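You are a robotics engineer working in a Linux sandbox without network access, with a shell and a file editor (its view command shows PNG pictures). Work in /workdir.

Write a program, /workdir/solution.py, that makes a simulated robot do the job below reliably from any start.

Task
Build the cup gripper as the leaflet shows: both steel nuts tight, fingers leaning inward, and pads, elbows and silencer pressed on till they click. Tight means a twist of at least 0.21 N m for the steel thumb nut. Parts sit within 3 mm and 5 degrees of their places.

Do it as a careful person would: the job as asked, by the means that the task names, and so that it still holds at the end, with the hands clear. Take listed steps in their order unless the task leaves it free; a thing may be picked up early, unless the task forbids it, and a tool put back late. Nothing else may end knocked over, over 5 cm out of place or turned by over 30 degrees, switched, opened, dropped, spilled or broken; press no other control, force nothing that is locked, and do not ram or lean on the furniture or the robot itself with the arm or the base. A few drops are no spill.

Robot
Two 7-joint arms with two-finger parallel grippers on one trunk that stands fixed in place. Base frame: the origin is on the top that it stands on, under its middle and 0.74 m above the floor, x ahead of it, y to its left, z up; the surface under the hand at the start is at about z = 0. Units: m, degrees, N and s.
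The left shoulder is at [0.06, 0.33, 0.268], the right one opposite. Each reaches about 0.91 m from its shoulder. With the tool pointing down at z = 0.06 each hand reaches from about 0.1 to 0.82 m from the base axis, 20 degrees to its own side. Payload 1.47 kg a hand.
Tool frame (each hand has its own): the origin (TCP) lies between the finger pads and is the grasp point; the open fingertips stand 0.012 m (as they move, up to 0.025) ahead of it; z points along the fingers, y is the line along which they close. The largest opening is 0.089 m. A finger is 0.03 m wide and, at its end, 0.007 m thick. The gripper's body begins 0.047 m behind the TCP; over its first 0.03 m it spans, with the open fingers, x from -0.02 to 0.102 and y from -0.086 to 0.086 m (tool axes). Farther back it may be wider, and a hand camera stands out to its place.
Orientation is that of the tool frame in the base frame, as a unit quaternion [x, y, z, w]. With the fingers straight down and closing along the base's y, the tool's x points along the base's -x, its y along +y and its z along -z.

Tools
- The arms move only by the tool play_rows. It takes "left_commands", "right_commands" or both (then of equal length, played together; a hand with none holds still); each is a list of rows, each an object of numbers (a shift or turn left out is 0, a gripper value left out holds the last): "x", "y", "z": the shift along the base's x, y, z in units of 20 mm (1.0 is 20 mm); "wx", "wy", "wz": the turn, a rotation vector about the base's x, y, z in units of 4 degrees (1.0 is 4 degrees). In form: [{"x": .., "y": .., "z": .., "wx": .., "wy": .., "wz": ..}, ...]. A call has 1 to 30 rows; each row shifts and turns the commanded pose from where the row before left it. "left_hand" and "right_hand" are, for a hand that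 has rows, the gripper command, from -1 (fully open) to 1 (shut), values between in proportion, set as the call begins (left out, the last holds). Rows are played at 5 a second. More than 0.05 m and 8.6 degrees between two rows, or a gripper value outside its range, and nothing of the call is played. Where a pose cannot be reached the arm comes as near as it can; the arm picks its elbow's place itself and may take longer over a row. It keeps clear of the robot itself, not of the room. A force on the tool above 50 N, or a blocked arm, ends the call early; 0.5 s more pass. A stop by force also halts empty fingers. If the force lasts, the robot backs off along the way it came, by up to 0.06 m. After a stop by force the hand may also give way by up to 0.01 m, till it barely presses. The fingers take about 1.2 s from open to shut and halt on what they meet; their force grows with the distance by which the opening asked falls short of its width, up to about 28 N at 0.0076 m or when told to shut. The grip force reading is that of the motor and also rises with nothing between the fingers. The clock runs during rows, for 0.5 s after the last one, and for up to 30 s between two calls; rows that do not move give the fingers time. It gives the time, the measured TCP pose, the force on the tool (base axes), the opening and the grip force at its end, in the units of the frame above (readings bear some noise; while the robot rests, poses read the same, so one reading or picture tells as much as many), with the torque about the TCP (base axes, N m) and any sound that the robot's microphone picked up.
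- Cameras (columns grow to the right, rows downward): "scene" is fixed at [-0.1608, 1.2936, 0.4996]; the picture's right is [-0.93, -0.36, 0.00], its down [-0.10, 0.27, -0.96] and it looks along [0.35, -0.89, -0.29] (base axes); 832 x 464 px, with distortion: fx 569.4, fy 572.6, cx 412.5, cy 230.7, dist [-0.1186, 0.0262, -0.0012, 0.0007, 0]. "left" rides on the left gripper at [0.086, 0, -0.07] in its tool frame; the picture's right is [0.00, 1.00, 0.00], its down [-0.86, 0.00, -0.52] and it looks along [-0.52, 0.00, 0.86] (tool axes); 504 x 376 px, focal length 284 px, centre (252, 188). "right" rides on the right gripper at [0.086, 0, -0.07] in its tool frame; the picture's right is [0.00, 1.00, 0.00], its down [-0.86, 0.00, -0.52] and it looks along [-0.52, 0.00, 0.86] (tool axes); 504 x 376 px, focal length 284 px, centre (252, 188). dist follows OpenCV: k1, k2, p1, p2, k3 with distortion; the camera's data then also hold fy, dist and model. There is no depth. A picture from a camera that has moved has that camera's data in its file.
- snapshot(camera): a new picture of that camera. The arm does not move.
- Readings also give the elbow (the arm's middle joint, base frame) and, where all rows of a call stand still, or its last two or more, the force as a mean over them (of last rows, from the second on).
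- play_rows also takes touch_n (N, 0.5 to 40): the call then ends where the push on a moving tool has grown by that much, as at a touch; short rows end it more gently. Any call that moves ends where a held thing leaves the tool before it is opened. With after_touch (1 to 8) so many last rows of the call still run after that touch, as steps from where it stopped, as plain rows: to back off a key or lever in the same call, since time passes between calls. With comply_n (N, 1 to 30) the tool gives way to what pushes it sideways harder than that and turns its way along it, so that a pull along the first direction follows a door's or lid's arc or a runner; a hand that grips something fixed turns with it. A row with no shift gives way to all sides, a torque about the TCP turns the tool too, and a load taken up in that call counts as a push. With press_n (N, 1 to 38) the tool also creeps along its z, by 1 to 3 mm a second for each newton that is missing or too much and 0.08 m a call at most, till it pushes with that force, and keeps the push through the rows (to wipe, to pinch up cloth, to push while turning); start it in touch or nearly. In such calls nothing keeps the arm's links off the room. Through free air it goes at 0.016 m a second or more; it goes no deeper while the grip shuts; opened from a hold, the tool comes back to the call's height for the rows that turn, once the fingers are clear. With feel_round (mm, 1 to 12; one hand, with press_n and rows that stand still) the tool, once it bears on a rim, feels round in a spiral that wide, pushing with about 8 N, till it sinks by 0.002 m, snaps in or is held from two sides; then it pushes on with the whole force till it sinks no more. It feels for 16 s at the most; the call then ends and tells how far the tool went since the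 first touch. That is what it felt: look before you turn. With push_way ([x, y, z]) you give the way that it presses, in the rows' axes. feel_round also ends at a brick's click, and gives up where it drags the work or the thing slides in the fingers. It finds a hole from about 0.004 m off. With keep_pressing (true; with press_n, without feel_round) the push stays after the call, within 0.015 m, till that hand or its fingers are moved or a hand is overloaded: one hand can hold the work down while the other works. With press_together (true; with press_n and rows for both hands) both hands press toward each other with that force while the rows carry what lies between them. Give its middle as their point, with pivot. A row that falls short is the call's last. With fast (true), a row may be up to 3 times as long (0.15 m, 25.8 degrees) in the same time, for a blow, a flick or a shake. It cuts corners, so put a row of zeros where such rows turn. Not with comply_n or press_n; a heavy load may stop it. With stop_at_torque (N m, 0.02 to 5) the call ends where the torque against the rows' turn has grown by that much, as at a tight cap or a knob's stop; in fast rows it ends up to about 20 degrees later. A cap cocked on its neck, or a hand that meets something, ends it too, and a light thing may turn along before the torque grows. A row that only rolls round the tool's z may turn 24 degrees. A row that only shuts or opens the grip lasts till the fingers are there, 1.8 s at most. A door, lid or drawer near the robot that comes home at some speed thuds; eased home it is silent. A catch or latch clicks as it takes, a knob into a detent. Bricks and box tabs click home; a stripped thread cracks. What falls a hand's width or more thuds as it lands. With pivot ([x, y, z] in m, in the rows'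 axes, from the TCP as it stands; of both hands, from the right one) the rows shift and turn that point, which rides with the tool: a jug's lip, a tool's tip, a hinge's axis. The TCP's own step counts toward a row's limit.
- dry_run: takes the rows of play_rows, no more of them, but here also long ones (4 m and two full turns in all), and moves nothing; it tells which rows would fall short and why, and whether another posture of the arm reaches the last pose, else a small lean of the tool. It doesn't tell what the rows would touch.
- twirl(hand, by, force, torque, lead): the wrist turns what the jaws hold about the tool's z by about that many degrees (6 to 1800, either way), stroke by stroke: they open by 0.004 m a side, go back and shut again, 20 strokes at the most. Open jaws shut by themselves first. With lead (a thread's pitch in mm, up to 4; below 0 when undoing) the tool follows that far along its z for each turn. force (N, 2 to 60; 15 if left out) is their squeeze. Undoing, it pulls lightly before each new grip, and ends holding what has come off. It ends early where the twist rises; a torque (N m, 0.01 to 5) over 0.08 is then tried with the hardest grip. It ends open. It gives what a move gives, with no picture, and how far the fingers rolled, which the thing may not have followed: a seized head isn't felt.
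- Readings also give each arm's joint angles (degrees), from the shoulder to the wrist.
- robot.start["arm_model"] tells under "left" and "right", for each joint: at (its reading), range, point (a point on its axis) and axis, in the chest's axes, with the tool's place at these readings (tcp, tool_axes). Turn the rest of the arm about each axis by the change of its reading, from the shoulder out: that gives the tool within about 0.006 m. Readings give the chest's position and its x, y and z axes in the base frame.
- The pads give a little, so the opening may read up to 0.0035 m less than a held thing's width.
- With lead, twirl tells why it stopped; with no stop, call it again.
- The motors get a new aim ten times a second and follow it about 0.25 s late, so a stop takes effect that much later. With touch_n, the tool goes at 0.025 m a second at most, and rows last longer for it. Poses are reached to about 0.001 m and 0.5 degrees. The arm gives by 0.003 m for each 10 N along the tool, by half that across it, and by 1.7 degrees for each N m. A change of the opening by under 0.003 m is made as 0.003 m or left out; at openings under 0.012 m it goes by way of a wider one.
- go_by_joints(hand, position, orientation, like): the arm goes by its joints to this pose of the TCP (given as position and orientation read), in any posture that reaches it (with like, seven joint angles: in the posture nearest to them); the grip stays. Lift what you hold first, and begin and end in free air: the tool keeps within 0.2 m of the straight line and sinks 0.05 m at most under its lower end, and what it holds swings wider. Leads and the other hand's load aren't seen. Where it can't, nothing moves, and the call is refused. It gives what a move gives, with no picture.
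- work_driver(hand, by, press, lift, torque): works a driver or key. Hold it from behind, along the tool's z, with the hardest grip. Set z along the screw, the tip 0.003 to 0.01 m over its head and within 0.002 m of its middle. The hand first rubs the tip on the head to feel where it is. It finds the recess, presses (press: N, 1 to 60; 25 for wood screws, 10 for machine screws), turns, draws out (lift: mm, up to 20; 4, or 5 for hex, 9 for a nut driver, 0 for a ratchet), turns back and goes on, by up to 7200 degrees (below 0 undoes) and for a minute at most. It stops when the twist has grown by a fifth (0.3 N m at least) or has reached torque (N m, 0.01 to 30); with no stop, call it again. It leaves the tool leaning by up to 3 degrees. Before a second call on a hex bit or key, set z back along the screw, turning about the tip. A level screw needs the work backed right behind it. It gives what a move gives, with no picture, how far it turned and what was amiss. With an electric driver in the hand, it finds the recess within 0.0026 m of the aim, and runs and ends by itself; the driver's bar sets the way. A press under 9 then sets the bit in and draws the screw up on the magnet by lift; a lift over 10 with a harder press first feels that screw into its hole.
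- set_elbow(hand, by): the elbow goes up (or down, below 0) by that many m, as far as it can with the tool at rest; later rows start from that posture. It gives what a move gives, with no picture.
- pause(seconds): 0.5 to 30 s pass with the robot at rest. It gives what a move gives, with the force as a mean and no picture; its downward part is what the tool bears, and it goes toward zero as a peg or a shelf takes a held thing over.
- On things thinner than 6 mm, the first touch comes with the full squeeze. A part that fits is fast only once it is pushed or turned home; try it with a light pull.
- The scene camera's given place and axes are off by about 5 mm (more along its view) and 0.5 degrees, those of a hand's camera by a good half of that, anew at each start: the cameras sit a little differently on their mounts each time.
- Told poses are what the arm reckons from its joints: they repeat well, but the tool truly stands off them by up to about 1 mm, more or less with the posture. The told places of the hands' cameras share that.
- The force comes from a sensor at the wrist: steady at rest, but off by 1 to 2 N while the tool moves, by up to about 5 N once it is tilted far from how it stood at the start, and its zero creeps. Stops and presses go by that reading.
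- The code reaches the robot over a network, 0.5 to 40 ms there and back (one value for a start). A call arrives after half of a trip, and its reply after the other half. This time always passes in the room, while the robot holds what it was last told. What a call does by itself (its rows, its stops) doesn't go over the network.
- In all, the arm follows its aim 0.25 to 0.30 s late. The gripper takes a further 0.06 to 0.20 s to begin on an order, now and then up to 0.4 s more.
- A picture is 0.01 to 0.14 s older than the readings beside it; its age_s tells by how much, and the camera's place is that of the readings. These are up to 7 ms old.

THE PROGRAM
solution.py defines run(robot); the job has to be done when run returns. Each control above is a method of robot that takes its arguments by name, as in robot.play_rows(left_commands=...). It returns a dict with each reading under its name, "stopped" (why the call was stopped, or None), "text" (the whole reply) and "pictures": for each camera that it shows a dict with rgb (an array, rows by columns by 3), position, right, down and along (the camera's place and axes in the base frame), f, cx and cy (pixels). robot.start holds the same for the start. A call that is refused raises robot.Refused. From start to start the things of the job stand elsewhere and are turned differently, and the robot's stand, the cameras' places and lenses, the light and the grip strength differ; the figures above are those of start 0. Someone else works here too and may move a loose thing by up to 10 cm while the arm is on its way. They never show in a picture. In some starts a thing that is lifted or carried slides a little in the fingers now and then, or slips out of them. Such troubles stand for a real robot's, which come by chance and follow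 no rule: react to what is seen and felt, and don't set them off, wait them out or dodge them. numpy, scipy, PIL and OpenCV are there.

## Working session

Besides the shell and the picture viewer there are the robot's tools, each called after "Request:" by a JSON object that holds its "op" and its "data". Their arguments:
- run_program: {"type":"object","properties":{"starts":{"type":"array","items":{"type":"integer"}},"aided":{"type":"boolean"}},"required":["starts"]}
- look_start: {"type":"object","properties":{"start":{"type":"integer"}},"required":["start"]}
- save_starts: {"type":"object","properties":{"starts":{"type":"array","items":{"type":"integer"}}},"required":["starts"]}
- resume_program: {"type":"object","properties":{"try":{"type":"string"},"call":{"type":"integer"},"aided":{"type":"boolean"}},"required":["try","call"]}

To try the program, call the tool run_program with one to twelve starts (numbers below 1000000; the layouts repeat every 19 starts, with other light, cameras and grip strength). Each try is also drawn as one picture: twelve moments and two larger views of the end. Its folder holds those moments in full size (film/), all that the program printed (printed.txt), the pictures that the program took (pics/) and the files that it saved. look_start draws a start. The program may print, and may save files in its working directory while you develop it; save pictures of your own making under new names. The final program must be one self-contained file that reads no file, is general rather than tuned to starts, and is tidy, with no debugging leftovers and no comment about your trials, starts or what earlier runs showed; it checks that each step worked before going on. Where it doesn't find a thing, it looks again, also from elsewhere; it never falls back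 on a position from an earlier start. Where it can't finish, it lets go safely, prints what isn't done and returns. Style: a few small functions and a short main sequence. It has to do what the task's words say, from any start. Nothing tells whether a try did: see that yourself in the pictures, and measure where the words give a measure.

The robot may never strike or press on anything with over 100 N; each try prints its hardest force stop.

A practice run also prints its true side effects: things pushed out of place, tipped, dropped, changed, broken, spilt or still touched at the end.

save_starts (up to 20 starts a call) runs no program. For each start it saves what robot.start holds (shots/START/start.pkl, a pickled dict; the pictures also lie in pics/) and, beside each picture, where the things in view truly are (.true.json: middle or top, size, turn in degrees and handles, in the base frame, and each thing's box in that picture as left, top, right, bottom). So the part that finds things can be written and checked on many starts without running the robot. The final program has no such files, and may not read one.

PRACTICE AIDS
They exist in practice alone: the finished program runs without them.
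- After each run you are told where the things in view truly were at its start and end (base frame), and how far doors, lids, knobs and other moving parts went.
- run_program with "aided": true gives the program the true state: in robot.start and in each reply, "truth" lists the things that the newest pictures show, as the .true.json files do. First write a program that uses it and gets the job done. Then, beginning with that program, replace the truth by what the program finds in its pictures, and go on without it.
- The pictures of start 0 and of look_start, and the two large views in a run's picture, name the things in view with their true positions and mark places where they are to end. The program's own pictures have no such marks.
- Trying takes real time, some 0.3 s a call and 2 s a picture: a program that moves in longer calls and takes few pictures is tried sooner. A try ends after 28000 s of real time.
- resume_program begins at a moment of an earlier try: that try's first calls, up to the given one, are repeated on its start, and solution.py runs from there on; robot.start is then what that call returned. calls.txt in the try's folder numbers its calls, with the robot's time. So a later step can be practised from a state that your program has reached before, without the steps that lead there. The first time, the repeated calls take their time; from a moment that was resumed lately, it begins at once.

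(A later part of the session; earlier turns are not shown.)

```bash
cd /workdir && cat src/d_motion.py src/e_bench.py
```

```text
# ---------------------------------------------------------------- moving

ROW_KEYS = ('x', 'y', 'z', 'wx', 'wy', 'wz')
FULL_GAP = 89
HOME_JOINTS = [-5, -29, -34, 121, -16, 85, 16]
HAND_MARKS = np.array([(0, 0, -0.06), (0.05, 0, -0.08), (0, 0, -0.2), (0, 0, -0.3)])


def rows_along(poses, step, turn):
    """Rows of at most step m and turn degrees that lead through the poses."""
    rows = []
    for a, b in itertools.pairwise(poses):
        shift, rotation = b[:3, 3] - a[:3, 3], turn_between(a, b)
        count = int(max(np.linalg.norm(shift) / step, np.linalg.norm(rotation) / turn)) + 1
        rows += [dict(zip(ROW_KEYS, (np.r_[shift / 0.02, rotation / 4] / count).tolist()))] * count
    return rows


class Arm:
    """One arm. Its ways are laid out in polar coordinates round its base: radius, azimuth, height,
    the wrist's twist (0 with the camera outward) and the tool's lean about the radius and across it."""

    def __init__(self, robot, side):
        self.robot, self.side, self.reply = robot, side, robot.start
        self.inward = -1 if side == 'left' else 1
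        self.base = np.array([0.06, -0.33 * self.inward, 0])
        self.home = self.unpolar((0.36, -50 * self.inward, 0.34, 0, 0, 0))
        picture = robot.start['pictures'][side]
        axes = Rotation.from_matrix(np.c_[picture['right'], picture['down'], picture['along']])
        self.mount = inv(self.pose) @ frame(picture['position'], axes.as_rotvec(degrees=True))
        self.load = self.held = self.origin = None     # the thing in the fingers, its pose among them, where it lay
        self.clicked, self.goal = False, self.home
        self.shunned = []                              # the goals that have brought it trouble

    @property
    def pose(self):
        turn = Rotation.from_quat(self.reply[self.side + '_orientation'])
        return frame(self.reply[self.side + '_position'], turn.as_rotvec(degrees=True))

    @property
    def opening(self):
        return self.reply[self.side + '_opening']

    @property
    def force(self):
        return np.array(self.reply[self.side + '_wrist_force'])

    @property
    def askew(self):
        """Whether the elbow has drifted sideways, as it does bit by bit in straight moves."""
        _, pitch, roll, *_ = self.reply[self.side + '_joint angles']
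        return pitch < -40 or abs(roll) > 42

    def wrist(self, pose):
        """Points on the wrist in the tool frame; that of a leaning hand hangs below the tool's axis, toward the base."""
        leans = pose[2, 2] > -0.97
        return WRIST + 0.076 * leans * unit(apply(inv(pose), self.base) * (1, 1, 0))

    def polar(self, pose):
        offset, pointing = pose[:3, 3] - self.base, pose[:3, 2]
        lean = unit(np.cross(-Z, pointing)) * np.degrees(np.arccos(np.clip(-pointing[2], -1, 1)))
        twist = wrap(heading(-(frame(turn=-lean) @ pose)[:3, 0]) - heading(offset) + 180)
        return np.array([np.hypot(*offset[:2]), heading(offset), offset[2], twist, *apply(spin(-heading(offset)), lean)[:2]])

    def unpolar(self, polar):
        radius, azimuth, z, twist, *lean = polar
        return frame(self.base, azimuth * Z) @ frame((radius, 0, z), (*lean, 0)) @ spin(twist - 180) @ DOWN

    def sweep(self, stations):
        """Poses some 2 cm apart along a way through the stations."""
        poses = stations[:1]
        for a, b in itertools.pairwise(map(self.polar, stations)):
            count = int(abs((b - a) / (0.02, 3, 0.04, 8, 8, 8)).max()) + 1
            poses += [self.unpolar(a + (b - a) * k / count) for k in range(1, count + 1)]
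        return poses

    def strain(self, pose):
        """How near the pose is to the ends of the arm's range, or to the robot itself; infinite beyond them."""
        radius, _, _, twist, _, inward_lean = self.polar(pose)
        reach = np.linalg.norm((apply(pose, -0.28 * Z) - self.base)[:2])     # of the wrist
        shares = np.array([(reach - 0.44) / 0.262, twist / 172])
        if abs(shares).max() >= 1:
            return np.inf
        columns = np.array([self.base, self.base * (1, -1, 1), (0, 0, 0)])   # its own base, the other's and the mast
        own, other, mast = np.linalg.norm((apply(pose, HAND_MARKS)[:, None] - columns)[..., :2], axis=2).min(0)
        cramped = max(90 * (0.18 - min(own, mast)), 250 * (0.21 - other), 400 * (0.212 - reach))
        straight = -inward_lean - 100 * max(radius - 0.2, 0.1)     # a hand in line with the forearm swings the elbow out
        return 2 * (shares ** 6).sum() + max(0, cramped, straight)

    def reaches(self, poses):
        """Whether the arm can follow the poses."""
        marks = [poses[round(i)] for i in np.linspace(0, len(poses) - 1, min(len(poses), 30))]
        try:
            reply = self.robot.dry_run(**{self.side + '_commands': rows_along([self.pose, *marks], 1, 180)})
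        except self.robot.Refused:
            return False
        return 'fall short' not in reply['text']

    def play(self, poses, step=0.04, still=1, **options):
        """Moves through the poses; returns why it stopped early, or None."""
        rows = rows_along([self.pose, *poses], step, 8) + [{}] * still
        for first in range(0, len(rows), 30):
            self.reply = self.robot.play_rows(**{self.side + '_commands': rows[first:first + 30]}, **options)
            self.clicked |= bool(re.search('heard:.*(snap|click)', self.reply['text']))
            if 'out of reach' in self.reply['text']:
                return f'the {self.side} arm fell short of its aim'
            if self.reply['stopped']:
                return self.reply['stopped']

    def go(self, *poses):
        """Moves through the poses in free air."""
        if stopped := self.play(poses):
            raise Trouble(stopped)

    def go_home_by_joints(self):
        """Goes home into a fresh posture, with the elbow up."""
        if self.pose[2, 3] < 0.3:
            self.play([shifted(self.pose, (0.3 - self.pose[2, 3]) * Z)])
        turn = Rotation.from_matrix(self.home[:3, :3]).as_quat()
        with suppress(self.robot.Refused):
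            self.reply = self.robot.go_by_joints(hand=self.side, position=self.home[:3, 3].tolist(),
                                                 orientation=turn.tolist(), like=HOME_JOINTS)

    def sink(self, point, goal, heights, touch=4):
        """Lowers a point of the tool frame to these heights over the goal, each time taking out what it has
        strayed; True if it ends on a touch. It does not turn, as the wrist has play."""
        for height in heights:
            shift = goal + height * Z - apply(self.pose, point)
            if stopped := self.play([shifted(self.pose, shift)], step=0.004, touch_n=touch):
                if 'force' not in stopped:
                    raise Trouble(stopped)
                return True
        return False

    def set_gap(self, gap):
        """Brings the fingers gap mm apart; 0 grips."""
        self.play([], still=1 if gap == 0 else 2, **{self.side + '_hand': float(np.clip(1 - 2 * gap / 88.8, -1, 1))})
        for _ in range(4):
            before = self.opening
            self.play([])
            if abs(self.opening - before) < 0.4 * MM:
                break

    def look(self):
        return View(self, self.robot.snapshot(camera=self.side)['pictures'][self.side])


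class Ground:
    """The heights that a hand has to stay above, widened by three margins, and the wall that it has to stay before."""

    def __init__(self, things, clutter, fringe, wall):
        sure = np.maximum(heights(things), clutter)
        self.tops, self.wall = np.maximum(sure, fringe), wall
        self.layers = [cv2.dilate(tops, disc(cells)) for tops, cells in ((self.tops, 7), (self.tops, 4), (sure, 2))]

    def dip(self, tool, cloud, layer=0):
        """How deep points of the tool frame lie in the ground; those far from the fingertips count lower."""
        points = apply(tool, cloud)
        return (self.layers[layer][cell_of(points)] - points[:, 2] + 0.05 * np.maximum(-cloud[:, 2], 0)).max()

    def overreach(self, tool, cloud):
        return max(0, apply(tool, cloud)[:, 0].max() - self.wall)

    def crowding(self, arm, tool, gap):
        """0 where the hand has ample room, more where it has little, infinite where it would touch."""
        cloud = np.r_[hand_shape(gap).cloud, arm.wrist(tool)]
        if self.overreach(tool, cloud):
            return np.inf
        return next((cost for layer, cost in enumerate((0, 1, 3)) if self.dip(tool, cloud, layer) < -0.3 * MM), np.inf)

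    def route(self, arm, start, goal, cloud):
        """Poses from start to goal that pass between the robot and the wall, and 2.5 cm over all that is on the way."""
        porches = [shifted(pose, max(0, 0.26 - pose[0, 3]) * X) for pose in (start, goal)]
        near = np.linalg.norm(start[:3, 3] - goal[:3, 3]) < 0.06 and np.linalg.norm(turn_between(start, goal)) < 30
        poses = arm.sweep([start, goal] if near else [start, *porches, goal])
        clouds = [np.r_[cloud, arm.wrist(pose)] for pose in poses]
        poses = [shifted(pose, -self.overreach(pose, points) * X) for pose, points in zip(poses, clouds)]
        levels = maximum_filter1d([pose[2, 3] + self.dip(pose, points) + 0.025 for pose, points in zip(poses, clouds)], 5)
        levels = np.maximum(levels, [pose[2, 3] for pose in poses])
        levels = np.minimum(np.maximum.accumulate(levels), np.maximum.accumulate(levels[::-1])[::-1])
        return [shifted(pose, (level - pose[2, 3]) * Z) for pose, level in zip(poses, levels)] + [goal]


# ---------------------------------------------------------------- keeping track of the bench

LOOKOUTS = [(0.40, -50, 0), (0.40, -18, 0), (0.40, 14, 0), (0.42, 44, 0), (0.42, 72, 0),
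            (0.36, 70, 140), (0.34, 38, 140), (0.34, 5, 140), (0.34, -30, 140)]     # radius, azimuth, twist
LOOKALIKES = [PISTON], [PAD], [ELBOW], [JAW, NUT, SILENCER, FINGER]
MOUNT_PLAY = (0.3, 0.3, 0.3, 0.4, 0.4, 0.4)
IN_SEAT = (1, 1, 0.7, 0.2, 0.2, 1)
NEAR_SEAT = (2, 2, 2, 0.3, 0.3, 5)


def levelled(pose, z=0.0):
    return frame((*pose[:2, 3], z), heading(pose[:3, 0]) * Z)


def cloud_of(gap, part=None, held=None):
    """Points on the hand and on what it holds, in the tool frame."""
    hand = hand_shape(gap).cloud
    return hand if part is None else np.r_[hand, apply(held, part.kind.shape.cloud)]


def fringe(things):
    """Heights to allow for to both sides of the job's parts, where others' things may stand unseen."""
    sides = [thing.middle[1] for thing in things if thing.kind is not LEAFLET]
    return np.float32(0.1) * ((CELLS[..., 1] < min(sides) - 0.065) | (CELLS[..., 1] > max(sides) + 0.065))


class Bench:
    """The two arms, and what is known of the things before them."""

    def __init__(self, robot):
        self.robot, self.arms = robot, [Arm(robot, 'left'), Arm(robot, 'right')]
        self.stand, self.things = Thing(STAND, np.eye(4)), []
        self.built = []        # the housing and the parts that sit on it, in order
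        self.clutter = self.fringe = np.zeros(CELLS.shape[:2], 'float32')
        self.surveys, self.wall = 0, np.inf

    def loose(self, kind):
        return [part for part in of_kind(self.things, kind) if part not in self.built]

    def ground(self, without=None, stand=False):
        things = [thing for thing in self.things + [self.stand] * stand if thing is not without]
        return Ground(things, self.clutter, self.fringe, self.wall)

    def travel(self, arm, goal):
        cloud, arm.goal = cloud_of(round(arm.opening / MM), arm.load, arm.held), goal
        arm.go(*self.ground(arm.load).route(arm, arm.pose, goal, cloud))

    def park(self, arm):
        if arm.askew or not close(arm.pose, arm.home):
            with suppress(Trouble):
                self.travel(arm, arm.home)
            arm.go_home_by_joints()

    def look_round(self, arm):
        """Pictures from above all round the arm; each survey takes them from other places."""
        offset, views = (0, -14, -7)[self.surveys % 3], []
        arm.set_gap(FULL_GAP)
        for radius, azimuth, twist in LOOKOUTS:
            lookout = arm.unpolar((radius + offset / 400, (azimuth + offset) * arm.inward, 0.31, twist * arm.inward, 0, 0))
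            arm.go(*arm.sweep([arm.pose, lookout @ spin(15, Y)]))
            views.append(arm.look())
        arm.go(*arm.sweep([arm.pose, arm.home]))
        return views

    def survey(self):
        """Looks over the whole bench, and finds the things that are not where they were known."""
        for arm in self.arms:
            self.park(arm)
        rounds = [self.look_round(arm) for arm in self.arms]
        if not self.surveys:
            for views in rounds:
                aim_at_fingers(views)
        plan, known = Plan(rounds[0] + rounds[1]), [self.stand]
        self.surveys += 1
        if self.built:
            self.track_housing(best_views(plan.views, self.built[0].middle), 0.12)
        for thing in self.things:
            if thing in self.built or thing.kind is LEAFLET or self.confirm(thing, best_views(plan.views, thing.middle)):
                known.append(thing)
        for kinds in [HOUSING], [COVER]:
            discover(kinds, plan, known, False)
        if self.surveys == 1:
            refine({**dict.fromkeys(known[1:], ON_BENCH), **dict.fromkeys(self.arms, MOUNT_PLAY)}, plan.views)
            known += discover_leaflets(plan.views)
        for kinds in LOOKALIKES:
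            discover(kinds, plan, known, self.surveys > 1)
        self.things, self.built = known[1:], self.built or of_kind(known, HOUSING)
        self.clutter, self.wall = plan.clutter(known), discover_wall(plan.views, known)
        if self.surveys == 1 and self.built:
            self.fringe = fringe(self.things)

    def confirm(self, part, views):
        """Corrects a loose part's pose by the views; False if they do not show it there."""
        if not views:
            return False
        refine({part: ON_BENCH}, views, others=self.things)
        rival = search(part.kind, part.kind.downs + part.kind.tumbles, part.middle, part.kind.shape.radius, views)
        if support(rival, views) > support(part, views) * (1 if close(rival.pose, part.pose) else 1.15):
            part.pose, part.score = rival.pose, rival.score
        return credit(part, views, shade=1) > 0.17

    def put_housing(self, pose):
        """Gives the housing a new pose; what sits on it goes along."""
        motion = pose @ inv(self.built[0].pose)
        for part in self.built:
            part.pose = motion @ part.pose

    def fit_housing(self, start, guide, views):
        """Moves the housing from start till the guide, itself or a part on it, fits the views; returns the score."""
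        self.put_housing(start)
        before = guide.pose
        refine({guide: ON_BENCH}, views, (5, 4, 3, 2, 2, 1.5), self.things)
        motion, guide.pose = guide.pose @ inv(before), before
        self.put_housing(motion @ start)
        return guide.score

    def track_housing(self, views, span=0.012):
        """Corrects the housing's pose by the views. Where it fits poorly it may have been shifted by up to span,
        or the cover hides most of it."""
        known, fits = levelled(self.built[0].pose), []
        if self.fit_housing(known, self.built[0], views) > 0.4:
            return
        starts, guides = (known, self.seek_housing(known, views, span)), self.built[:1] + of_kind(self.built, COVER)
        for start, guide in itertools.product(starts, guides):
            if self.fit_housing(start, guide, views) > 0.25:
                fits.append((sum(support(part, views, self.things) for part in self.built), self.built[0].pose))
        self.put_housing(max(fits, key=lambda fit: fit[0])[1] if fits else known)
        if not fits:
            raise Trouble('the housing is not where it was')

    def seek_housing(self, known, views, span):
        """The pose within span at which the housing and what sits on it fit the views best."""
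        step, tries = max(span / 24, 1.5 * MM), []
        shifts = lattice(span, span, 0, step=step)
        for yaw in np.arange(-span, span, step) * 500:
            self.put_housing(known @ spin(yaw))
            matches = sum(view.match(part, shifts, step, self.things) for part in self.built for view in views)
            tries.append((matches.max(), shifted(known @ spin(yaw), shifts[matches.argmax()])))
        return max(tries, key=lambda fit: fit[0])[1]

    def track_load(self, arm, view):
        """Corrects the pose of the part in the fingers: it may have slid down, and an elbow may have turned."""
        part, slides, tries = arm.load, np.outer(np.arange(-12, 4, 0.5) * MM, Z), []
        play = 16 if part.kind is ELBOW else 0.1
        for yaw in np.arange(-play, play, 2):
            part.pose = arm.pose @ arm.held @ spin(yaw)
            matches = view.match(part, slides, MM, self.things) - abs(slides[:, 2]) / 2
            tries.append((matches.max(), shifted(part.pose, slides[matches.argmax()])))
        part.pose = max(tries, key=lambda fit: fit[0])[1]
        refine({part: (0.1, 0.1, 1, 0.1, 0.1, play)}, [view], (3, 2, 1.5, 1.5), self.things)
        arm.held = inv(arm.pose) @ part.pose
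```

```bash
cd /workdir && cat src/f_plan.py src/g_job.py
```

```text
# ---------------------------------------------------------------- choosing how to carry a part

EASY = 7                   # a direct move that costs less is taken without looking for a better way


@dataclass(eq=False)
class Hold:
    """A way to take a part."""
    tool: np.ndarray       # the tool's pose in the part's frame as the fingers shut
    held: np.ndarray       # the part's pose in the tool frame once they have
    width: float
    pitch: float           # the tool's lean about the line of closing; above 0 the camera is raised
    skew: float            # how far the fingers stand askew to the part
    cost: float

    @property
    def gap(self):
        return round(self.width + 14 + abs(self.skew) / 2)


@dataclass(eq=False)
class Move:
    arm: Arm
    hold: Hold
    target: np.ndarray     # where the part is to go
    cost: float


def upright(pose):
    return pose[2, 2] > 0.95


def tool_at(point, across, pitch, grip):
    """The tool's pose with a point between its pads, as deep as the bench and the part allow."""
    sin, cos = np.sin(np.radians(pitch)), np.cos(np.radians(pitch))
    share = min(grip.depth, point[2] / MM - 1.5) / (15 * abs(sin) + grip.depth * cos)
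    on_pad = (np.sign(-pitch) * 15 * (1 - share) * MM, 0, fingertip(grip.width * MM) - grip.depth * share * MM)
    return frame(point, (across - 90) * Z) @ DOWN @ spin(pitch, Y) @ frame(-np.array(on_pad))


def fouls(kind, held, width):
    """Whether a finger would meet the part anywhere but on the faces that it grips."""
    tips = np.array([(x, y, 0) for x in range(-15, 16, 5) for y in both(width / 2 + 1.5)]) * MM + fingertip(width * MM) * Z
    return kind.shape.entry(apply(inv(held), tips), apply(inv(held), tips - 0.04 * Z)).min() < 1


def holds(kind, pose, grips, pitches, skews):
    """The ways to take a part with fingers that close along a level line."""
    twins = kind.alike(pose)
    turns = [(0, 0)] if len(twins) > 2 else list(itertools.product((0, 180), skews))
    for twin, (rank, grip) in itertools.product(twins, enumerate(grips)):
        across, point = twin[:3, :3] @ grip.across, apply(twin, np.array(grip.point) * MM)
        if abs(across[2]) < 0.22 and point[2] > 0.005:
            for pitch, (flip, skew) in itertools.product(pitches, turns):
                square, tool = (tool_at(point, heading(across) + flip + turn, pitch, grip) for turn in (0, skew))
                if not fouls(kind, inv(square) @ twin, grip.width):
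                    cost = rank + abs(pitch) / 40 + abs(skew) / 6 + (skew / 26) ** 6
                    yield Hold(inv(pose) @ tool, inv(square) @ twin, grip.width, pitch, skew, cost)


class Planner:
    """Finds the next move that brings a part to its slot, if need be by way of a free spot on the bench."""

    def __init__(self, bench, part, slot):
        self.bench, self.part, self.slot = bench, part, slot
        self.ground, self.efforts, self.takeable = bench.ground(part, stand=True), {}, {}

    def effort(self, arm, tool, gap):
        key = arm, (tool.round(3) + 0.0).tobytes(), gap
        if key not in self.efforts:
            strain = arm.strain(tool) + sum(3 + 3 * close(pose, tool) for pose in arm.shunned if apart(pose, tool) < 0.03)
            self.efforts[key] = strain + self.ground.crowding(arm, tool, gap) if strain < np.inf else strain
        return self.efforts[key]

    def picks(self, pose, pitches, skews=(0,), grips=None):
        kind = self.part.kind
        for hold, arm in itertools.product(holds(kind, pose, grips or kind.grips, pitches, skews), self.bench.arms):
            cost = hold.cost + self.effort(arm, pose @ hold.tool, hold.gap)
            if cost < np.inf:
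                yield Move(arm, hold, pose, cost)

    def moves(self, picks, targets):
        """The ways to go on from the picks to the targets, which come with their costs; the best first."""
        found = []
        for pick, (target, cost) in itertools.product(picks, targets):
            tool = target @ inv(pick.hold.held)
            cost += pick.cost + self.effort(pick.arm, tool, round(pick.hold.width + 12))
            if cost < np.inf:
                found.append(Move(pick.arm, pick.hold, target, cost))
        return sorted(found, key=lambda move: move.cost)

    def direct(self, pose):
        """The moves from this pose to the slot; only a kind's best grip is true enough for that."""
        picks = self.picks(pose, (0,), grips=self.part.kind.grips[:1]) if upright(pose) else []
        return self.moves(picks, [(twin, 0) for twin in self.part.kind.alike(self.slot)])

    @cached_property
    def spots(self):
        """Some places near the part that have room all round, with their costs."""
        room = cv2.distanceTransform((self.ground.tops == 0).astype('uint8'), cv2.DIST_L2, 5) * CELL
        worth = np.minimum(room, 0.1) - 0.08 * np.linalg.norm(CELLS - self.part.middle, axis=2)
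        reach = np.min([np.linalg.norm(CELLS - arm.base, axis=2) for arm in self.bench.arms], axis=0)
        worth[(room < self.part.kind.shape.radius + 0.015) | (abs(reach - 0.38) > 0.14) | (CELLS[..., 0] < 0.14)] = -1
        found = []
        while len(found) < 6 and worth.max() > -1:
            best = np.unravel_index(worth.argmax(), worth.shape)
            found.append((CELLS[best], 2 - 20 * worth[best]))
            worth[np.linalg.norm(CELLS - CELLS[best], axis=2) < 0.11] = -1
        return found

    def rests(self, down):
        """Poses on the free spots, each with what it would cost to go on: to the slot, or from lying to standing."""
        found = []
        for (spot, cost), yaw in itertools.product(self.spots, range(0, 360, 30)):
            pose = frame(spot, yaw * Z) @ self.part.kind.rest(down)
            onward = self.direct(pose) if upright(pose) else self.moves(self.picks(pose, (55, -35)), self.rightings(down))
            if onward:
                found.append((pose, cost + onward[0].cost))
        return found

    @cached_property
    def stands(self):
        return self.rests(-Z)

    def rightings(self, down):
        """The stands; for a part that lies head down also those that a quarter turn reaches, to settle from."""
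        down, rest = unit(np.array(down, float)), self.part.kind.rest
        if not 0.1 < down[2] < 0.95:
            return self.stands
        lean = inv(rest(-Z)) @ rest(down[2] * down - Z)
        return self.stands + [(pose @ lean, cost + 3) for pose, cost in self.stands]

    def staged(self):
        """The moves that stand the part on a free spot, or lay it there so that it can be stood up next."""
        pose, down, stops = self.part.pose, -self.part.pose[2, :3], self.part.stops
        targets = [(target, cost + 3) for target, cost in self.rightings(down)]
        if not upright(pose):
            targets += [(target, cost + 7 + 6 * len(stops)) for target, cost in self.rests(-X if down[2] > 0.95 else down)
                        if not any(close(target, stop) for stop in stops)]
        return self.moves(self.picks(pose, (0, 20, -20, 35, -35, 55), (0, 12, -12, 24, -24, 36, -36)), targets)

    def works(self, move):
        """Whether the robot itself finds the move within reach."""
        arm, hold = move.arm, move.hold
        if self.takeable.get((arm, hold), 3) == 0:
            return False
        self.bench.park(next(other for other in self.bench.arms if other is not arm))
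        ground, pick, place = self.bench.ground(self.part), self.part.pose @ hold.tool, move.target @ inv(hold.held)
        there = ground.route(arm, arm.pose, above(pick), cloud_of(hold.gap)) + [pick] * 3
        back = ground.route(arm, above(pick), arm.home, cloud_of(hold.gap))
        if (arm, hold) not in self.takeable and not arm.reaches(there + back):
            self.takeable[arm, hold] = 0
            return False
        self.takeable[arm, hold] = self.takeable.get((arm, hold), 3) - 1
        onward = ground.route(arm, above(pick), above(place), cloud_of(hold.gap, self.part, hold.held))
        return arm.reaches(there + onward + [place] * 3)


def above(pose, height=0.045):
    return shifted(pose, height * Z)


def choose_move(bench, parts, slot):
    """The part to take next, the move, and whether it ends in the slot; a stop on the way has to be worth it."""
    for arm in bench.arms:
        if arm.askew:
            bench.park(arm)
    planners = [Planner(bench, part, slot) for part in parts]
    options = [(planner, move, True) for planner in planners for move in planner.direct(planner.part.pose)]
    for dearest in EASY, np.inf:
        if dearest > EASY:
            options += [(planner, move, False) for planner in planners for move in planner.staged()]
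        for planner, move, final in sorted(options, key=lambda option: option[1].cost):
            if move.cost < dearest and planner.works(move):
                return planner.part, move, final
    raise Trouble(f'no arm can carry the {parts[0].kind.name}')


# ---------------------------------------------------------------- handling

def pick_up(bench, part, move):
    """Takes the part after a close look; False if it does not lie as the move was planned for."""
    arm, hold, planned = move.arm, move.hold, part.pose
    arm.set_gap(hold.gap)
    bench.travel(arm, above(part.pose @ hold.tool))
    if not bench.confirm(part, [arm.look()]):
        bench.things.remove(part)
        raise Trouble(f'the {part.kind.name} is not where it was')
    part.pose = min(part.kind.alike(part.pose), key=lambda twin: np.linalg.norm(turn_between(planned, twin)))
    if np.linalg.norm(part.pose[:3, 3] - planned[:3, 3]) > 0.005 or np.linalg.norm(turn_between(planned, part.pose)) > 9:
        return False
    tool = part.pose @ hold.tool
    arm.go(above(tool, 0.035))
    if arm.sink(np.zeros(3), tool[:3, 3], (0.02, 0.008, 0), touch=5) and arm.pose[2, 3] > tool[2, 3] + 0.002:
        raise Trouble(f'the fingers met something on the way down to the {part.kind.name}')
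    arm.set_gap(0)
    if not -5 < arm.opening / MM - hold.width < 3 + abs(hold.skew) / 2:
        raise Trouble(f'the fingers missed the {part.kind.name}')
    arm.load, arm.held, arm.origin = part, hold.held, tool @ hold.held
    if not hold.skew:
        arm.held = shifted(hold.held, (inv(arm.pose) @ tool)[:3, 3] * (1, 0, 1))
    arm.go(above(arm.pose))
    return True


def let_go(arm):
    """Opens the fingers a little, and lifts them off the part."""
    arm.set_gap(min(arm.opening / MM + 12, FULL_GAP))
    arm.load = None
    arm.go(above(arm.pose))


def set_down(bench, arm, target):
    part = arm.load
    bench.travel(arm, above(target @ inv(arm.held)))
    for heights, touch in ((0.02, 0.008), 4), (np.arange(0.006, -0.005, -0.002), 2):
        if arm.sink(arm.held[:3, 3], target[:3, 3], heights, touch):
            break
    part.pose, part.stops = levelled(target) if target[2, 2] > 0.6 else target, (*part.stops, target)
    let_go(arm)


# ---------------------------------------------------------------- the job

@dataclass
class Step:
    name: str
    kind: Kind
    place: tuple           # in mm, in the housing's frame
    yaw: float = 0
    parent: int = 0        # what it sits on: 0 is the housing, 1 the part of the first step, and so on

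    def ideal(self, bench):
        return bench.built[0].pose @ frame(np.array(self.place) * MM, self.yaw * Z)

    def slot(self, bench):
        """Where the part goes on; its parent may stand a little off its own place."""
        if not self.parent:
            return self.ideal(bench)
        return bench.built[self.parent].pose @ inv(STEPS[self.parent - 1].ideal(bench)) @ self.ideal(bench)


STEPS = [
    Step('piston', PISTON, (0, 0, 6)),
    Step('right jaw', JAW, (0, -44, 24), 90),
    Step('left jaw', JAW, (0, 44, 24), -90),
    Step('cover', COVER, (0, 0, 36)),
    Step('right nut', NUT, (0, -100, 48)),
    Step('left nut', NUT, (0, 100, 48)),
    Step('silencer', SILENCER, (-50.3, 0, 16)),
    Step('right elbow', ELBOW, (-50.3, -48.2, 16), 180),
    Step('left elbow', ELBOW, (-50.3, 48.2, 16), 180),
    Step('right finger', FINGER, (0, -44, 54), 90, parent=2),
    Step('left finger', FINGER, (0, 44, 54), -90, parent=3),
    Step('right pad', PAD, (0, -33.8, 112), parent=10),
    Step('left pad', PAD, (0, 33.8, 112), parent=11),
]
PUSH_FITS = SILENCER, ELBOW, PAD
THREAD_PITCH = 1.25        # mm
NUT_TORQUE = 0.28          # N m; 0.21 counts as tight


def standoff(bench, arm, step):
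    """How far the part in the fingers is above its seat."""
    return (arm.pose @ arm.held)[2, 3] - step.slot(bench)[2, 3]


def aim(bench, arm, step):
    """The step's slot, from a look at it and at the part in the fingers."""
    view = arm.look()
    bench.track_load(arm, view)
    bench.track_housing([view])
    if step.parent:
        refine({bench.built[step.parent]: IN_SEAT}, [view], others=bench.things)
    return step.slot(bench)


def is_on(bench, arm, step):
    """Whether the part in the fingers has gone into its slot; it may have slid, so the picture has the last word."""
    allowed = 0.011 if step.kind is NUT else 0.0035
    if standoff(bench, arm, step) > allowed:
        bench.track_load(arm, arm.look())
    return standoff(bench, arm, step) < allowed


def coax(bench, arm, step):
    """Pushes gently while the part makes headway, and feels round once it bears on a rim; True if it went on."""
    stalls = 0
    while not is_on(bench, arm, step):
        if stalls == 2:
            return False
        height = arm.pose[2, 3]
        arm.play([], still=5, press_n=9, **(dict(feel_round=3) if stalls else {}))
        stalls = stalls + 1 if height - arm.pose[2, 3] < 0.0015 else 0
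    return True


def engage(bench, arm, step, target):
    """Brings the part in the fingers down into its slot."""
    turn, arm.clicked = inv(step.slot(bench)) @ target, False
    rim = bench.ground(arm.load).dip(target, arm.load.kind.shape.cloud, 2)
    for _ in range(3):
        bench.travel(arm, above(target @ inv(arm.held), rim + 0.025))
        target = aim(bench, arm, step) @ turn
        arm.go(above(target @ inv(arm.held), rim + 0.02))
        arm.sink(arm.held[:3, 3], target[:3, 3], (rim + 0.012, rim + 0.006, rim + 0.002, -0.003))
        if coax(bench, arm, step):
            arm.load.pose = step.ideal(bench) @ turn
            return
        arm.go(above(arm.pose, rim + 0.02))
    raise Trouble(f'the {step.name} does not go on')


def screw_tight(bench, arm, step):
    """Turns the nut down till the twist rises at its seat; one that binds sooner is backed off and run on again."""
    for _ in range(8):
        arm.reply = arm.robot.twirl(hand=arm.side, by=900, force=15, torque=NUT_TORQUE, lead=THREAD_PITCH)
        if 'torque asked' in str(arm.reply['stopped']):
            if standoff(bench, arm, step) < 0.004:
                return True
            arm.reply = arm.robot.twirl(hand=arm.side, by=-360, force=25, lead=-THREAD_PITCH)
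    return False


def press(arm, forces):
    """Pushes down harder and harder till a click is heard, and gives way to what pushes the hand sideways."""
    for force in forces:
        if not arm.clicked:
            arm.play([shifted(arm.pose, arm.force * (1, 1, 0) * 0.15 * MM)], still=3, press_n=force)
    return arm.clicked


def click_home(arm):
    """Presses the part home; as it slides in the fingers under a hard push, the last of it is done from above."""
    if not press(arm, (9, 12, 15, 17, 19)):
        top = apply(arm.pose @ arm.held, arm.load.kind.shape.corners[:, 2].max() * Z)
        let_go(arm)
        arm.set_gap(0)
        arm.sink(fingertip(0) * Z, top, (0.012, 0.005, -0.005))
        press(arm, (12, 17, 22, 27, 33))
        arm.go(above(arm.pose, 0.03))
        arm.set_gap(35)
    return arm.clicked


def fasten(bench, arm, step):
    """Makes the engaged part fast; False if it did not tighten or click."""
    if step.kind is NUT:
        return screw_tight(bench, arm, step)
    return step.kind not in PUSH_FITS or click_home(arm)


def release(bench, arm, step):
    """Lets go of a part that is on; the jaws tend to creep inward, so they are drawn back first."""
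    if arm.load and (step.kind is JAW or step.parent):
        point, aside = arm.held[:3, 3], bench.built[0].pose[:3, 1] * np.sign(step.place[1]) * 0.2 * MM
        arm.sink(point, np.r_[step.ideal(bench)[:2, 3], apply(arm.pose, point)[2]] + aside, (0.0003, 0.0003))
    if arm.load:
        let_go(arm)


def sits_well(bench, arm, step):
    """Looks, if need be from two places, whether the part last put on is in its slot."""
    part = bench.built[-1]
    seat = inv(step.ideal(bench)) @ part.pose
    for retreat in (0, 0.04):
        lookout = above(step.ideal(bench) @ seat @ inv(arm.held) @ frame(-retreat * X), 0.045 + retreat)
        if not close(arm.pose, lookout) or retreat:
            bench.travel(arm, lookout)
        view = arm.look()
        bench.track_housing([view])
        part.pose = ideal = step.ideal(bench) @ seat
        refine({part: NEAR_SEAT}, [view], others=bench.things)
        if part.score > 0.15 and np.linalg.norm((part.pose - ideal)[:3, 3]) < 0.004:
            return True
    return False


def clear_hands(bench):
    """Empties the hands and parks them; a loose part still held goes back to where it lay."""
    for arm in bench.arms:
        arm.play([], still=5)
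        if arm.load and arm.load not in bench.built:
            if arm.opening > 0.005:
                set_down(bench, arm, arm.origin)
            else:
                bench.things.remove(arm.load)
                arm.load = None
        if arm.load or arm.reply[arm.side + '_grip_force'] > 5:
            let_go(arm)
        bench.park(arm)


def fetch(bench, step):
    """Gets a part for the step into a hand that can put it on; returns that move."""
    for _ in range(10):
        if not bench.built or len(of_kind(bench.things, step.kind)) < step.kind.count:
            bench.survey()
            continue
        part, move, final = choose_move(bench, bench.loose(step.kind), step.slot(bench))
        if pick_up(bench, part, move):
            if final:
                return move
            set_down(bench, move.arm, move.target)
    return None


def install(bench, step):
    """Does one step, and takes it up again after a trouble; False if it cannot be done."""
    placed = fast = False
    for attempt in range(10):
        try:
            if attempt:
                clear_hands(bench)
                bench.survey()
            if not placed:
                move = fetch(bench, step)
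                if not move:
                    return False
                engage(bench, move.arm, step, move.target)
                bench.built.append(move.arm.load)
                placed = True
                fast = fasten(bench, move.arm, step)
                release(bench, move.arm, step)
            return fast and sits_well(bench, move.arm, step)
        except (Trouble, bench.robot.Refused) as trouble:
            print(f'{step.name}: {trouble}')
            for arm in bench.arms:
                arm.shunned.append(arm.goal)
    return False


def run(robot):
    bench, todo = Bench(robot), list(STEPS)
    while todo and install(bench, todo[0]):
        todo.pop(0)
    with suppress(Trouble, robot.Refused):
        clear_hands(bench)
    print('Not done: ' + ', '.join(step.name for step in todo) if todo else 'The gripper is built.')
```

```bash
cd /workdir && cat dev/debug.py dev/drop2.py dev/mkdrop.sh dev/scene.py dev/t40.py dev/ed.py; ls runs | tail -50; df -h /workdir | tail -1
```

```text
# ---- development instrumentation (never part of the final program)
import pickle as _pk, time as _time, traceback as _tb
_LOG = open('log.txt', 'w', buffering=1); _ST = dict(n=0, robot=None, bench=None, pending=None, t=0, dry=0, truth=None)
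np.set_printoptions(precision=1, suppress=True, linewidth=200)
def _log(*a): print(f"[{_ST['t']:6.1f} c{_ST.get('calls',0)}]", *a, file=_LOG)
def _draw(v, things):
    k = 2; a = cv2.resize(v.rgb[:, :, ::-1], None, fx=k, fy=k, interpolation=cv2.INTER_CUBIC); a = (255 * a.clip(0, 1) ** 0.7).astype('uint8')
    for t in things:
        if t.kind in (LEAFLET, STAND): continue
        for p in v.outline(t, things)[1]:
            if abs(p).max() < 2000: cv2.circle(a, tuple(int(q) for q in ((p + 0.5) * k - 0.5) * 16), 10, (0, 0, 255), -1, cv2.LINE_AA, 4)
    return a
def _flush():
    if _ST['pending']:
        n, v, raw = _ST['pending']; _ST['pending'] = None; b = _ST['bench']
        if v.tool[2, 3] < 0.29: cv2.imwrite(f'v{n:03d}.jpg', _draw(v, b.things), [1, 88])
        raw.update(things=[(t.kind.name, t.pose, t.score) for t in b.things], built=[b.things.index(t) for t in b.built if t in b.things], mount=v.arm.mount, held_after=v.arm.held)
        _pk.dump(raw, open(f'v{n:03d}.pkl', 'wb'))
class _Spy:
    def __init__(s, r): s._r = r; s.start = r.start; s.Refused = r.Refused
    def __getattr__(s, name):
        def call(**kw):
            if name != 'dry_run': _flush()
            else: _ST['dry'] += 1
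            rep = getattr(s._r, name)(**kw); _ST['t'] = rep.get('time_s', _ST['t']); _ST['calls'] = _ST.get('calls', 0) + 1
            if name == 'snapshot': _ST['pic'] = rep['pictures'][kw['camera']]; _ST['truth'] = rep.get('truth')
            for sd in 'left', 'right':
                if sd + '_elbow' in rep and name != 'dry_run' and (sd + '_commands' in kw or kw.get('hand') == sd):
                    if rep[sd + '_elbow'][2] < 0.42 and rep[sd + '_joint angles'][1] < -30 and rep['time_s'] > _ST.get('el', 0) + 5: _ST['el'] = rep['time_s']; _log('    ELBOW', name, sd, rep[sd + '_elbow'], rep[sd + '_joint angles'])
            opts = {k: v for k, v in kw.items() if not k.endswith(('commands', '_hand'))}
            extra = [l for l in rep['text'].split('\n') if not l.startswith(('time_s', 'left_', 'right_', 'chest', 'head pan', 'left joints', 'right joints', 'truth', 'hardest press', 'stops so far'))]
            if name not in ('dry_run', 'snapshot', 'go_by_joints') and (set(opts) - {'touch_n'} or rep['stopped'] or extra):
                side = kw.get('hand') or ('left' if 'left_commands' in kw else 'right')
                _log('   ', name, opts if name != 'twirl' else '', 'pos', np.array(rep[side + '_position']) * 1000, 'F', rep[side + '_wrist_force'], *(['M', rep[side + '_moment']] if name == 'twirl' else []), 'open', rep[side + '_opening'], '|', ' / '.join(extra)[:420])
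            return rep
        return call
_look = Arm.look
def _look2(arm):
    v = _look(arm); _ST['n'] += 1
    _ST['pending'] = (_ST['n'], v, dict(side=arm.side, pic=_ST['pic'], tool=v.tool, opening=arm.opening, truth=_ST['truth'], held=arm.held if arm.load else None, load=arm.load and arm.load.kind.name))
    return v
Arm.look = _look2
def _wrap(owner, name, before=None, after=None):
    get, put = (owner.get, owner.__setitem__) if isinstance(owner, dict) else (lambda n: getattr(owner, n), lambda n, f: setattr(owner, n, f))
    f = get(name)
    if f is None: return
    def g(*a, **k):
        memo = before(*a, **k) if before else None
        try: out = f(*a, **k)
        except Trouble as e: _log('TROUBLE in', name, e); raise
        after and after(memo, out, *a, **k); return out
    put(name, g)
def _d(a, b): return f'{(b[:3,3]-a[:3,3])*1000} {turn_between(a,b)}'
G = globals()
_wrap(Bench, '__init__', after=lambda m, o, b, r: _ST.update(bench=b))
_wrap(Bench, 'survey', after=lambda m, o, b: _log('survey', f'wall {b.wall:.3f}', ' '.join(f'{t.kind.name[:4]}({t.middle[0]*1000:.0f},{t.middle[1]*1000:.0f} {t.score:.2f})' for t in b.things if t not in b.built[1:])))
_wrap(Bench, 'confirm', lambda b, p, v, **k: p.pose, lambda m, o, b, p, v, **k: len(v) <= 2 and _log(f"  v{_ST['n']} confirm", p.kind.name, o, f'{p.score:.2f}', _d(m, p.pose)))
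_wrap(Bench, 'track_housing', lambda b, *a: b.built[0].pose, lambda m, o, b, *a: _log(f"  v{_ST['n']} housing {b.built[0].score:.2f}", _d(m, b.built[0].pose), f'z {b.built[0].pose[2,3]*1000:.1f}'))
_wrap(G, 'is_on', after=lambda m, o, b, a, s: _log('  is_on', o, (a.pose @ a.held - s.slot(b))[:3, 3] * 1000))
_wrap(G, 'let_go', lambda a: a.load and _log('  release', (a.pose @ a.held - a.load.pose)[:3, 3] * 1000, np.array(a.reply[a.side + '_joint angles']).round().astype(int), 'elbow'))
_wrap(Bench, 'seek_housing', after=lambda *a: _log('  SEEK housing'))
_wrap(Bench, 'track_load', lambda b, a, v: a.held, lambda m, o, b, a, v: _log(f"  v{_ST['n']} load {a.load.score:.2f}", _d(m, a.held)))
_wrap(G, 'choose_move', lambda *a: (_time.process_time(), _ST['dry']), lambda m, o, *a: _log('move', o[0].kind.name, o[0].middle * 1000, o[1].arm.side, 'FINAL' if o[2] else f'stage {o[1].target[:3,3]*1000} up={upright(o[1].target)}', f'w{o[1].hold.width} pitch {o[1].hold.pitch} skew {o[1].hold.skew} cost {o[1].cost:.1f}', 'pick', o[1].arm.polar(o[0].pose @ o[1].hold.tool) * [1000, 1, 1000, 1, 1, 1], 'place', o[1].arm.polar(o[1].target @ inv(o[1].hold.held)) * [1000, 1, 1000, 1, 1, 1], f"{_time.process_time()-m[0]:.0f}s {_ST['dry']-m[1]} dry"))
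_wrap(G, 'pick_up', after=lambda m, o, b, p, mv: _log('  picked', o, f'opening {mv.arm.opening*1000:.1f}', np.array(mv.arm.reply[mv.arm.side + '_joint angles']).round().astype(int), 'elbow'))
_wrap(G, 'aim', after=lambda m, o, b, a, s: _log('  seat', o[:3, 3] * 1000, f'parent {b.built[s.parent].score:.2f}'))
_wrap(G, 'install', lambda b, s: _log('=====', s.name), lambda m, o, b, s: _log('  done', o, s.name, *([f'{b.built[-1].score:.2f}', (b.built[-1].pose - s.ideal(b))[:3, 3] * 1000, f'yaw {(turn_between(s.ideal(b), b.built[-1].pose)[2] + 90) % 180 - 90:.1f}' if s.kind.sweep else ''] if b.built else [])))
for _n in ('engage', 'set_down', 'clear_hands'): _wrap(G, _n)
_run = run
def run(robot):
    try: _run(_Spy(robot))
    except Exception: _log(_tb.format_exc()); print(_tb.format_exc()[-150:])
    _flush()

# ---- forced drops over or beside the housing (development only)
_engage0, _dropped, _WHICH, _LAST, _LIMIT = engage, [], WHICH, LAST, LIMIT
_rng = None
def engage(bench, arm, step, target):
    global _rng
    _rng = _rng or np.random.default_rng(int(bench.robot.start['pictures']['left']['rgb'].sum()) + SEED)
    if STEPS.index(step) in _WHICH and _dropped.count(step) < (3 if step.kind is COVER else 1):
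        _dropped.append(step)
        rim = bench.ground(arm.load).dip(target, arm.load.kind.shape.cloud, 2)
        way = bench.ground(arm.load).route(arm, arm.pose, above(target @ inv(arm.held), rim + 0.025), cloud_of(round(arm.opening / MM), arm.load, arm.held))
        room = cv2.distanceTransform((heights(bench.built) == 0).astype('uint8'), cv2.DIST_L2, 5) * CELL
        ok = [i for i in range(len(way) - 2) if room[cell_of(way[i + 1][:3, 3])] < (0.07 if step.kind is COVER else 0.035)]
        i = _rng.choice(ok) if ok else max(len(way) - 3, 0)
        arm.go(*way[:i + 1]); _log('DROP', step.name, apply(inv(bench.built[0].pose), (arm.pose @ arm.held)[:3, 3]) * 1000)
        arm.play(way[i + 1:i + 3], step=0.012, **{arm.side + '_hand': float(1 - 2 * (arm.opening / MM + 6) / 88.8)})
        arm.play([], still=5); arm.go(above(arm.pose, 0.03)); arm.set_gap(0)
        _ST['watch'] = step; _ST['fails'] = 4 - _LIMIT
        raise Trouble('forced drop')
    return _engage0(bench, arm, step, target)
_survey0 = Bench.survey
def _survey(b):
    n0 = _ST['n']; _ST['fails'] = _ST.get('fails', 0) + 1
    if _ST['fails'] > 4: raise _GiveUp()
    try: _survey0(b)
    finally:
        if _ST.get('watch'):
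            _flush(); name = _ST['watch'].kind.name; T = {}
            for n in range(n0 + 1, _ST['n'] + 1):
                for t in _pk.load(open(f'v{n:03d}.pkl', 'rb'))['truth'] or []:
                    if t['name'].endswith(name): T[tuple(t['centre'])] = t
            _log('TRUTH', f'v{n0 + 1}', name, ' | '.join(f"{apply(inv(b.built[0].pose), t['centre']) * 1000} tilt {t['tilt']} yaw {t['yaw']}" for t in T.values()))
            _ST['watch'] = None
Bench.survey = _survey
class _GiveUp(Exception): pass
_install0 = install
def install(bench, step):
    n = STEPS.index(step); _ST['fails'] = 0
    if n > _LAST: return False
    if step.parent and bench.built[step.parent] not in bench.things: ok = False
    else:
        try: ok = _install0(bench, step)
        except _GiveUp: ok = False
    _log('RESULT', step.name, ok)
    if not ok and n not in (0, 3):
        with suppress(Trouble): clear_hands(bench)
        if len(bench.built) <= n + 1: bench.built.append(Thing(step.kind, step.ideal(bench)))
        if len(of_kind(bench.things, step.kind)) < step.kind.count: step.kind.count -= 1
        return True
    return ok
#!/bin/sh
# mkdrop.sh "(3,)" LAST LIMIT SEED
cd /workdir; sed "s/, WHICH, LAST, LIMIT/, $1, $2, $3/; s/SEED/$4/" dev/drop2.py > dev/drop_x.py; ./build.sh dev drop_x
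"""dev/scene.py RUN... : crops round the fallen part for each forced drop"""
import sys,re
src=open('/workdir/dev/off.py').read().replace('[a-c]_','[a-z]_'); exec(src)
K={k.name:k for k in NAMES.values()}
def scenes(pattern):
    for f in sorted(glob.glob(f'/workdir/runs/{pattern}/log.txt')):
        for m in re.finditer(r'TRUTH v(\d+) (\w+)',open(f).read()): yield f[:-8],int(m[1]),m[2]
def scene(run,n0):
    D=[load(f'{run}/v{n:03d}.pkl') for n in range(n0,n0+18)]; arms={k:FakeArm(k) for k in ('left','right')}; views=[]
    for d in D:
        a=arms[d['side']]; a.pose=d['tool']; a.opening=d['opening']; a.mount=d['mount']; views.append(View(a,d['pic']))
    T={}
    for d in D:
        for t in d['truth'] or []: T[(t['name'],*t['centre'])]=t
    return views,D,list(T.values())
def fallen(name,D,T):
    d=D[0]; known=[Thing(K[k],p,s) for k,p,s in d['things']]; built=[known[i] for i in d['built']]
    c=[t for t in T if NAMES.get(t['name']) is K[name]]
    c=[t for t in c if not any(k.kind is K[name] and np.linalg.norm(k.middle-t['centre'])<0.006 for k in known)] or c
    return known,built,c[0] if c else None
if __name__=='__main__':
    rows=[]
    for pat in sys.argv[1:]:
      for run,n0,name in scenes(pat):
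        views,D,T=scene(run,n0); known,built,t=fallen(name,D,T)
        if not t: continue
        c=np.array(t['centre']); tiles=[]
        for v in [best_views(views,c,12)[i] for i in (0,2)]:
            u=v.project(c); r=v.scale(c)*(0.15 if name=='cover' else 0.07)
            M=np.array([[r/80,0,u[0]-r],[0,r/80,u[1]-r]]); a=cv2.warpAffine(v.picture['rgb'][:,:,::-1].copy(),M,(160,160),flags=cv2.INTER_CUBIC|cv2.WARP_INVERSE_MAP)
            tiles.append((255*(a/255)**0.6).astype('uint8'))
        a=np.hstack(tiles); cv2.putText(a,f"{run[14:].replace('_start',':')} v{n0} {name} t{t['tilt']}",(2,12),0,0.42,(0,255,255),1); rows.append(a)
    while len(rows)%4: rows.append(rows[0]*0)
    cv2.imwrite('/tmp/scene.png',np.vstack([np.hstack(rows[i:i+4]) for i in range(0,len(rows),4)]))
"""replay choose_move on the state saved with view N of a run"""
import sys
src=open('/workdir/dev/t16.py').read(); exec(src[:src.index('for s in map')])
K={k.name:k for k in NAMES.values()}
def bench_at(run,n):
    d=load(f'{run}/v{n:03d}.pkl'); b=Bench(Fake()); b.things=[Thing(K[k],p,s) for k,p,s in d['things']]; b.built=[b.things[i] for i in d['built']]
    b.fringe=fringe([Thing(K[k],p,s) for k,p,s in load(f'{run}/v019.pkl')['things']]); b.wall=b.built[0].pose[0,3]+0.433
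    for a in b.arms: put(a,a.home)
    return b
if __name__=='__main__':
  for a in sys.argv[1:]:
    r,s,n,name=a.split(':'); b=bench_at(f'/workdir/runs/{r}_start{s}',int(n)); step=[s for s in STEPS if s.kind is K[name]][-1]
    while len(b.built)<STEPS.index(step)+1: st=STEPS[len(b.built)-1]; b.built.append(Thing(st.kind,st.ideal(b)))
    part=b.loose(step.kind)[-1]; pl=Planner(b,part,step.slot(b)); print(a,part.middle,'down',-part.pose[2,:3])
    picks=list(pl.picks(part.pose,(0,20,-20,35,-35,55))); print(' picks',len(picks),'spots',[(s[:2].round(2).tolist(),round(float(c),1)) for s,c in pl.spots],'stands',len(pl.stands),'rests',len(pl.rests(-X)),len(pl.rests(X)),'staged',len(pl.staged()))
    for m in pl.staged()[:3]: print('  ',m.arm.side,m.hold.pitch,m.cost,m.target[:3,3],-m.target[2,:3])
def sub(f, a, b):
    f='/workdir/'+f; s=open(f).read(); assert s.count(a)==1,(f,a,s.count(a)); open(f,'w').write(s.replace(a,b))
def cut(f, a, b, new):
    f='/workdir/'+f; s=open(f).read(); i=s.index(a); j=s.index(b,i) if b else len(s); open(f,'w').write(s[:i]+new+s[j:])
027_start61
027_start62
028_start110
028_start64
028_start77
028_start78
028_start92
028_start94
028_start96
028_start98
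029_start111
029_start112
029_start113
029_start114
029_start115
029_start116
029_start117
029_start92
030_start38
030_start44
030_start46
030_start47
030_start48
030_start49
030_start50
030_start51
031_start52
031_start53
031_start54
031_start55
031_start56
031_start58
031_start59
031_start60
032_start61
032_start62
032_start64
032_start77
032_start78
032_start92
032_start94
032_start96
033_start38
033_start44
033_start46
033_start47
033_start48
033_start49
033_start50
033_start51
/dev/vda        252G   12G   70G  14% /
```

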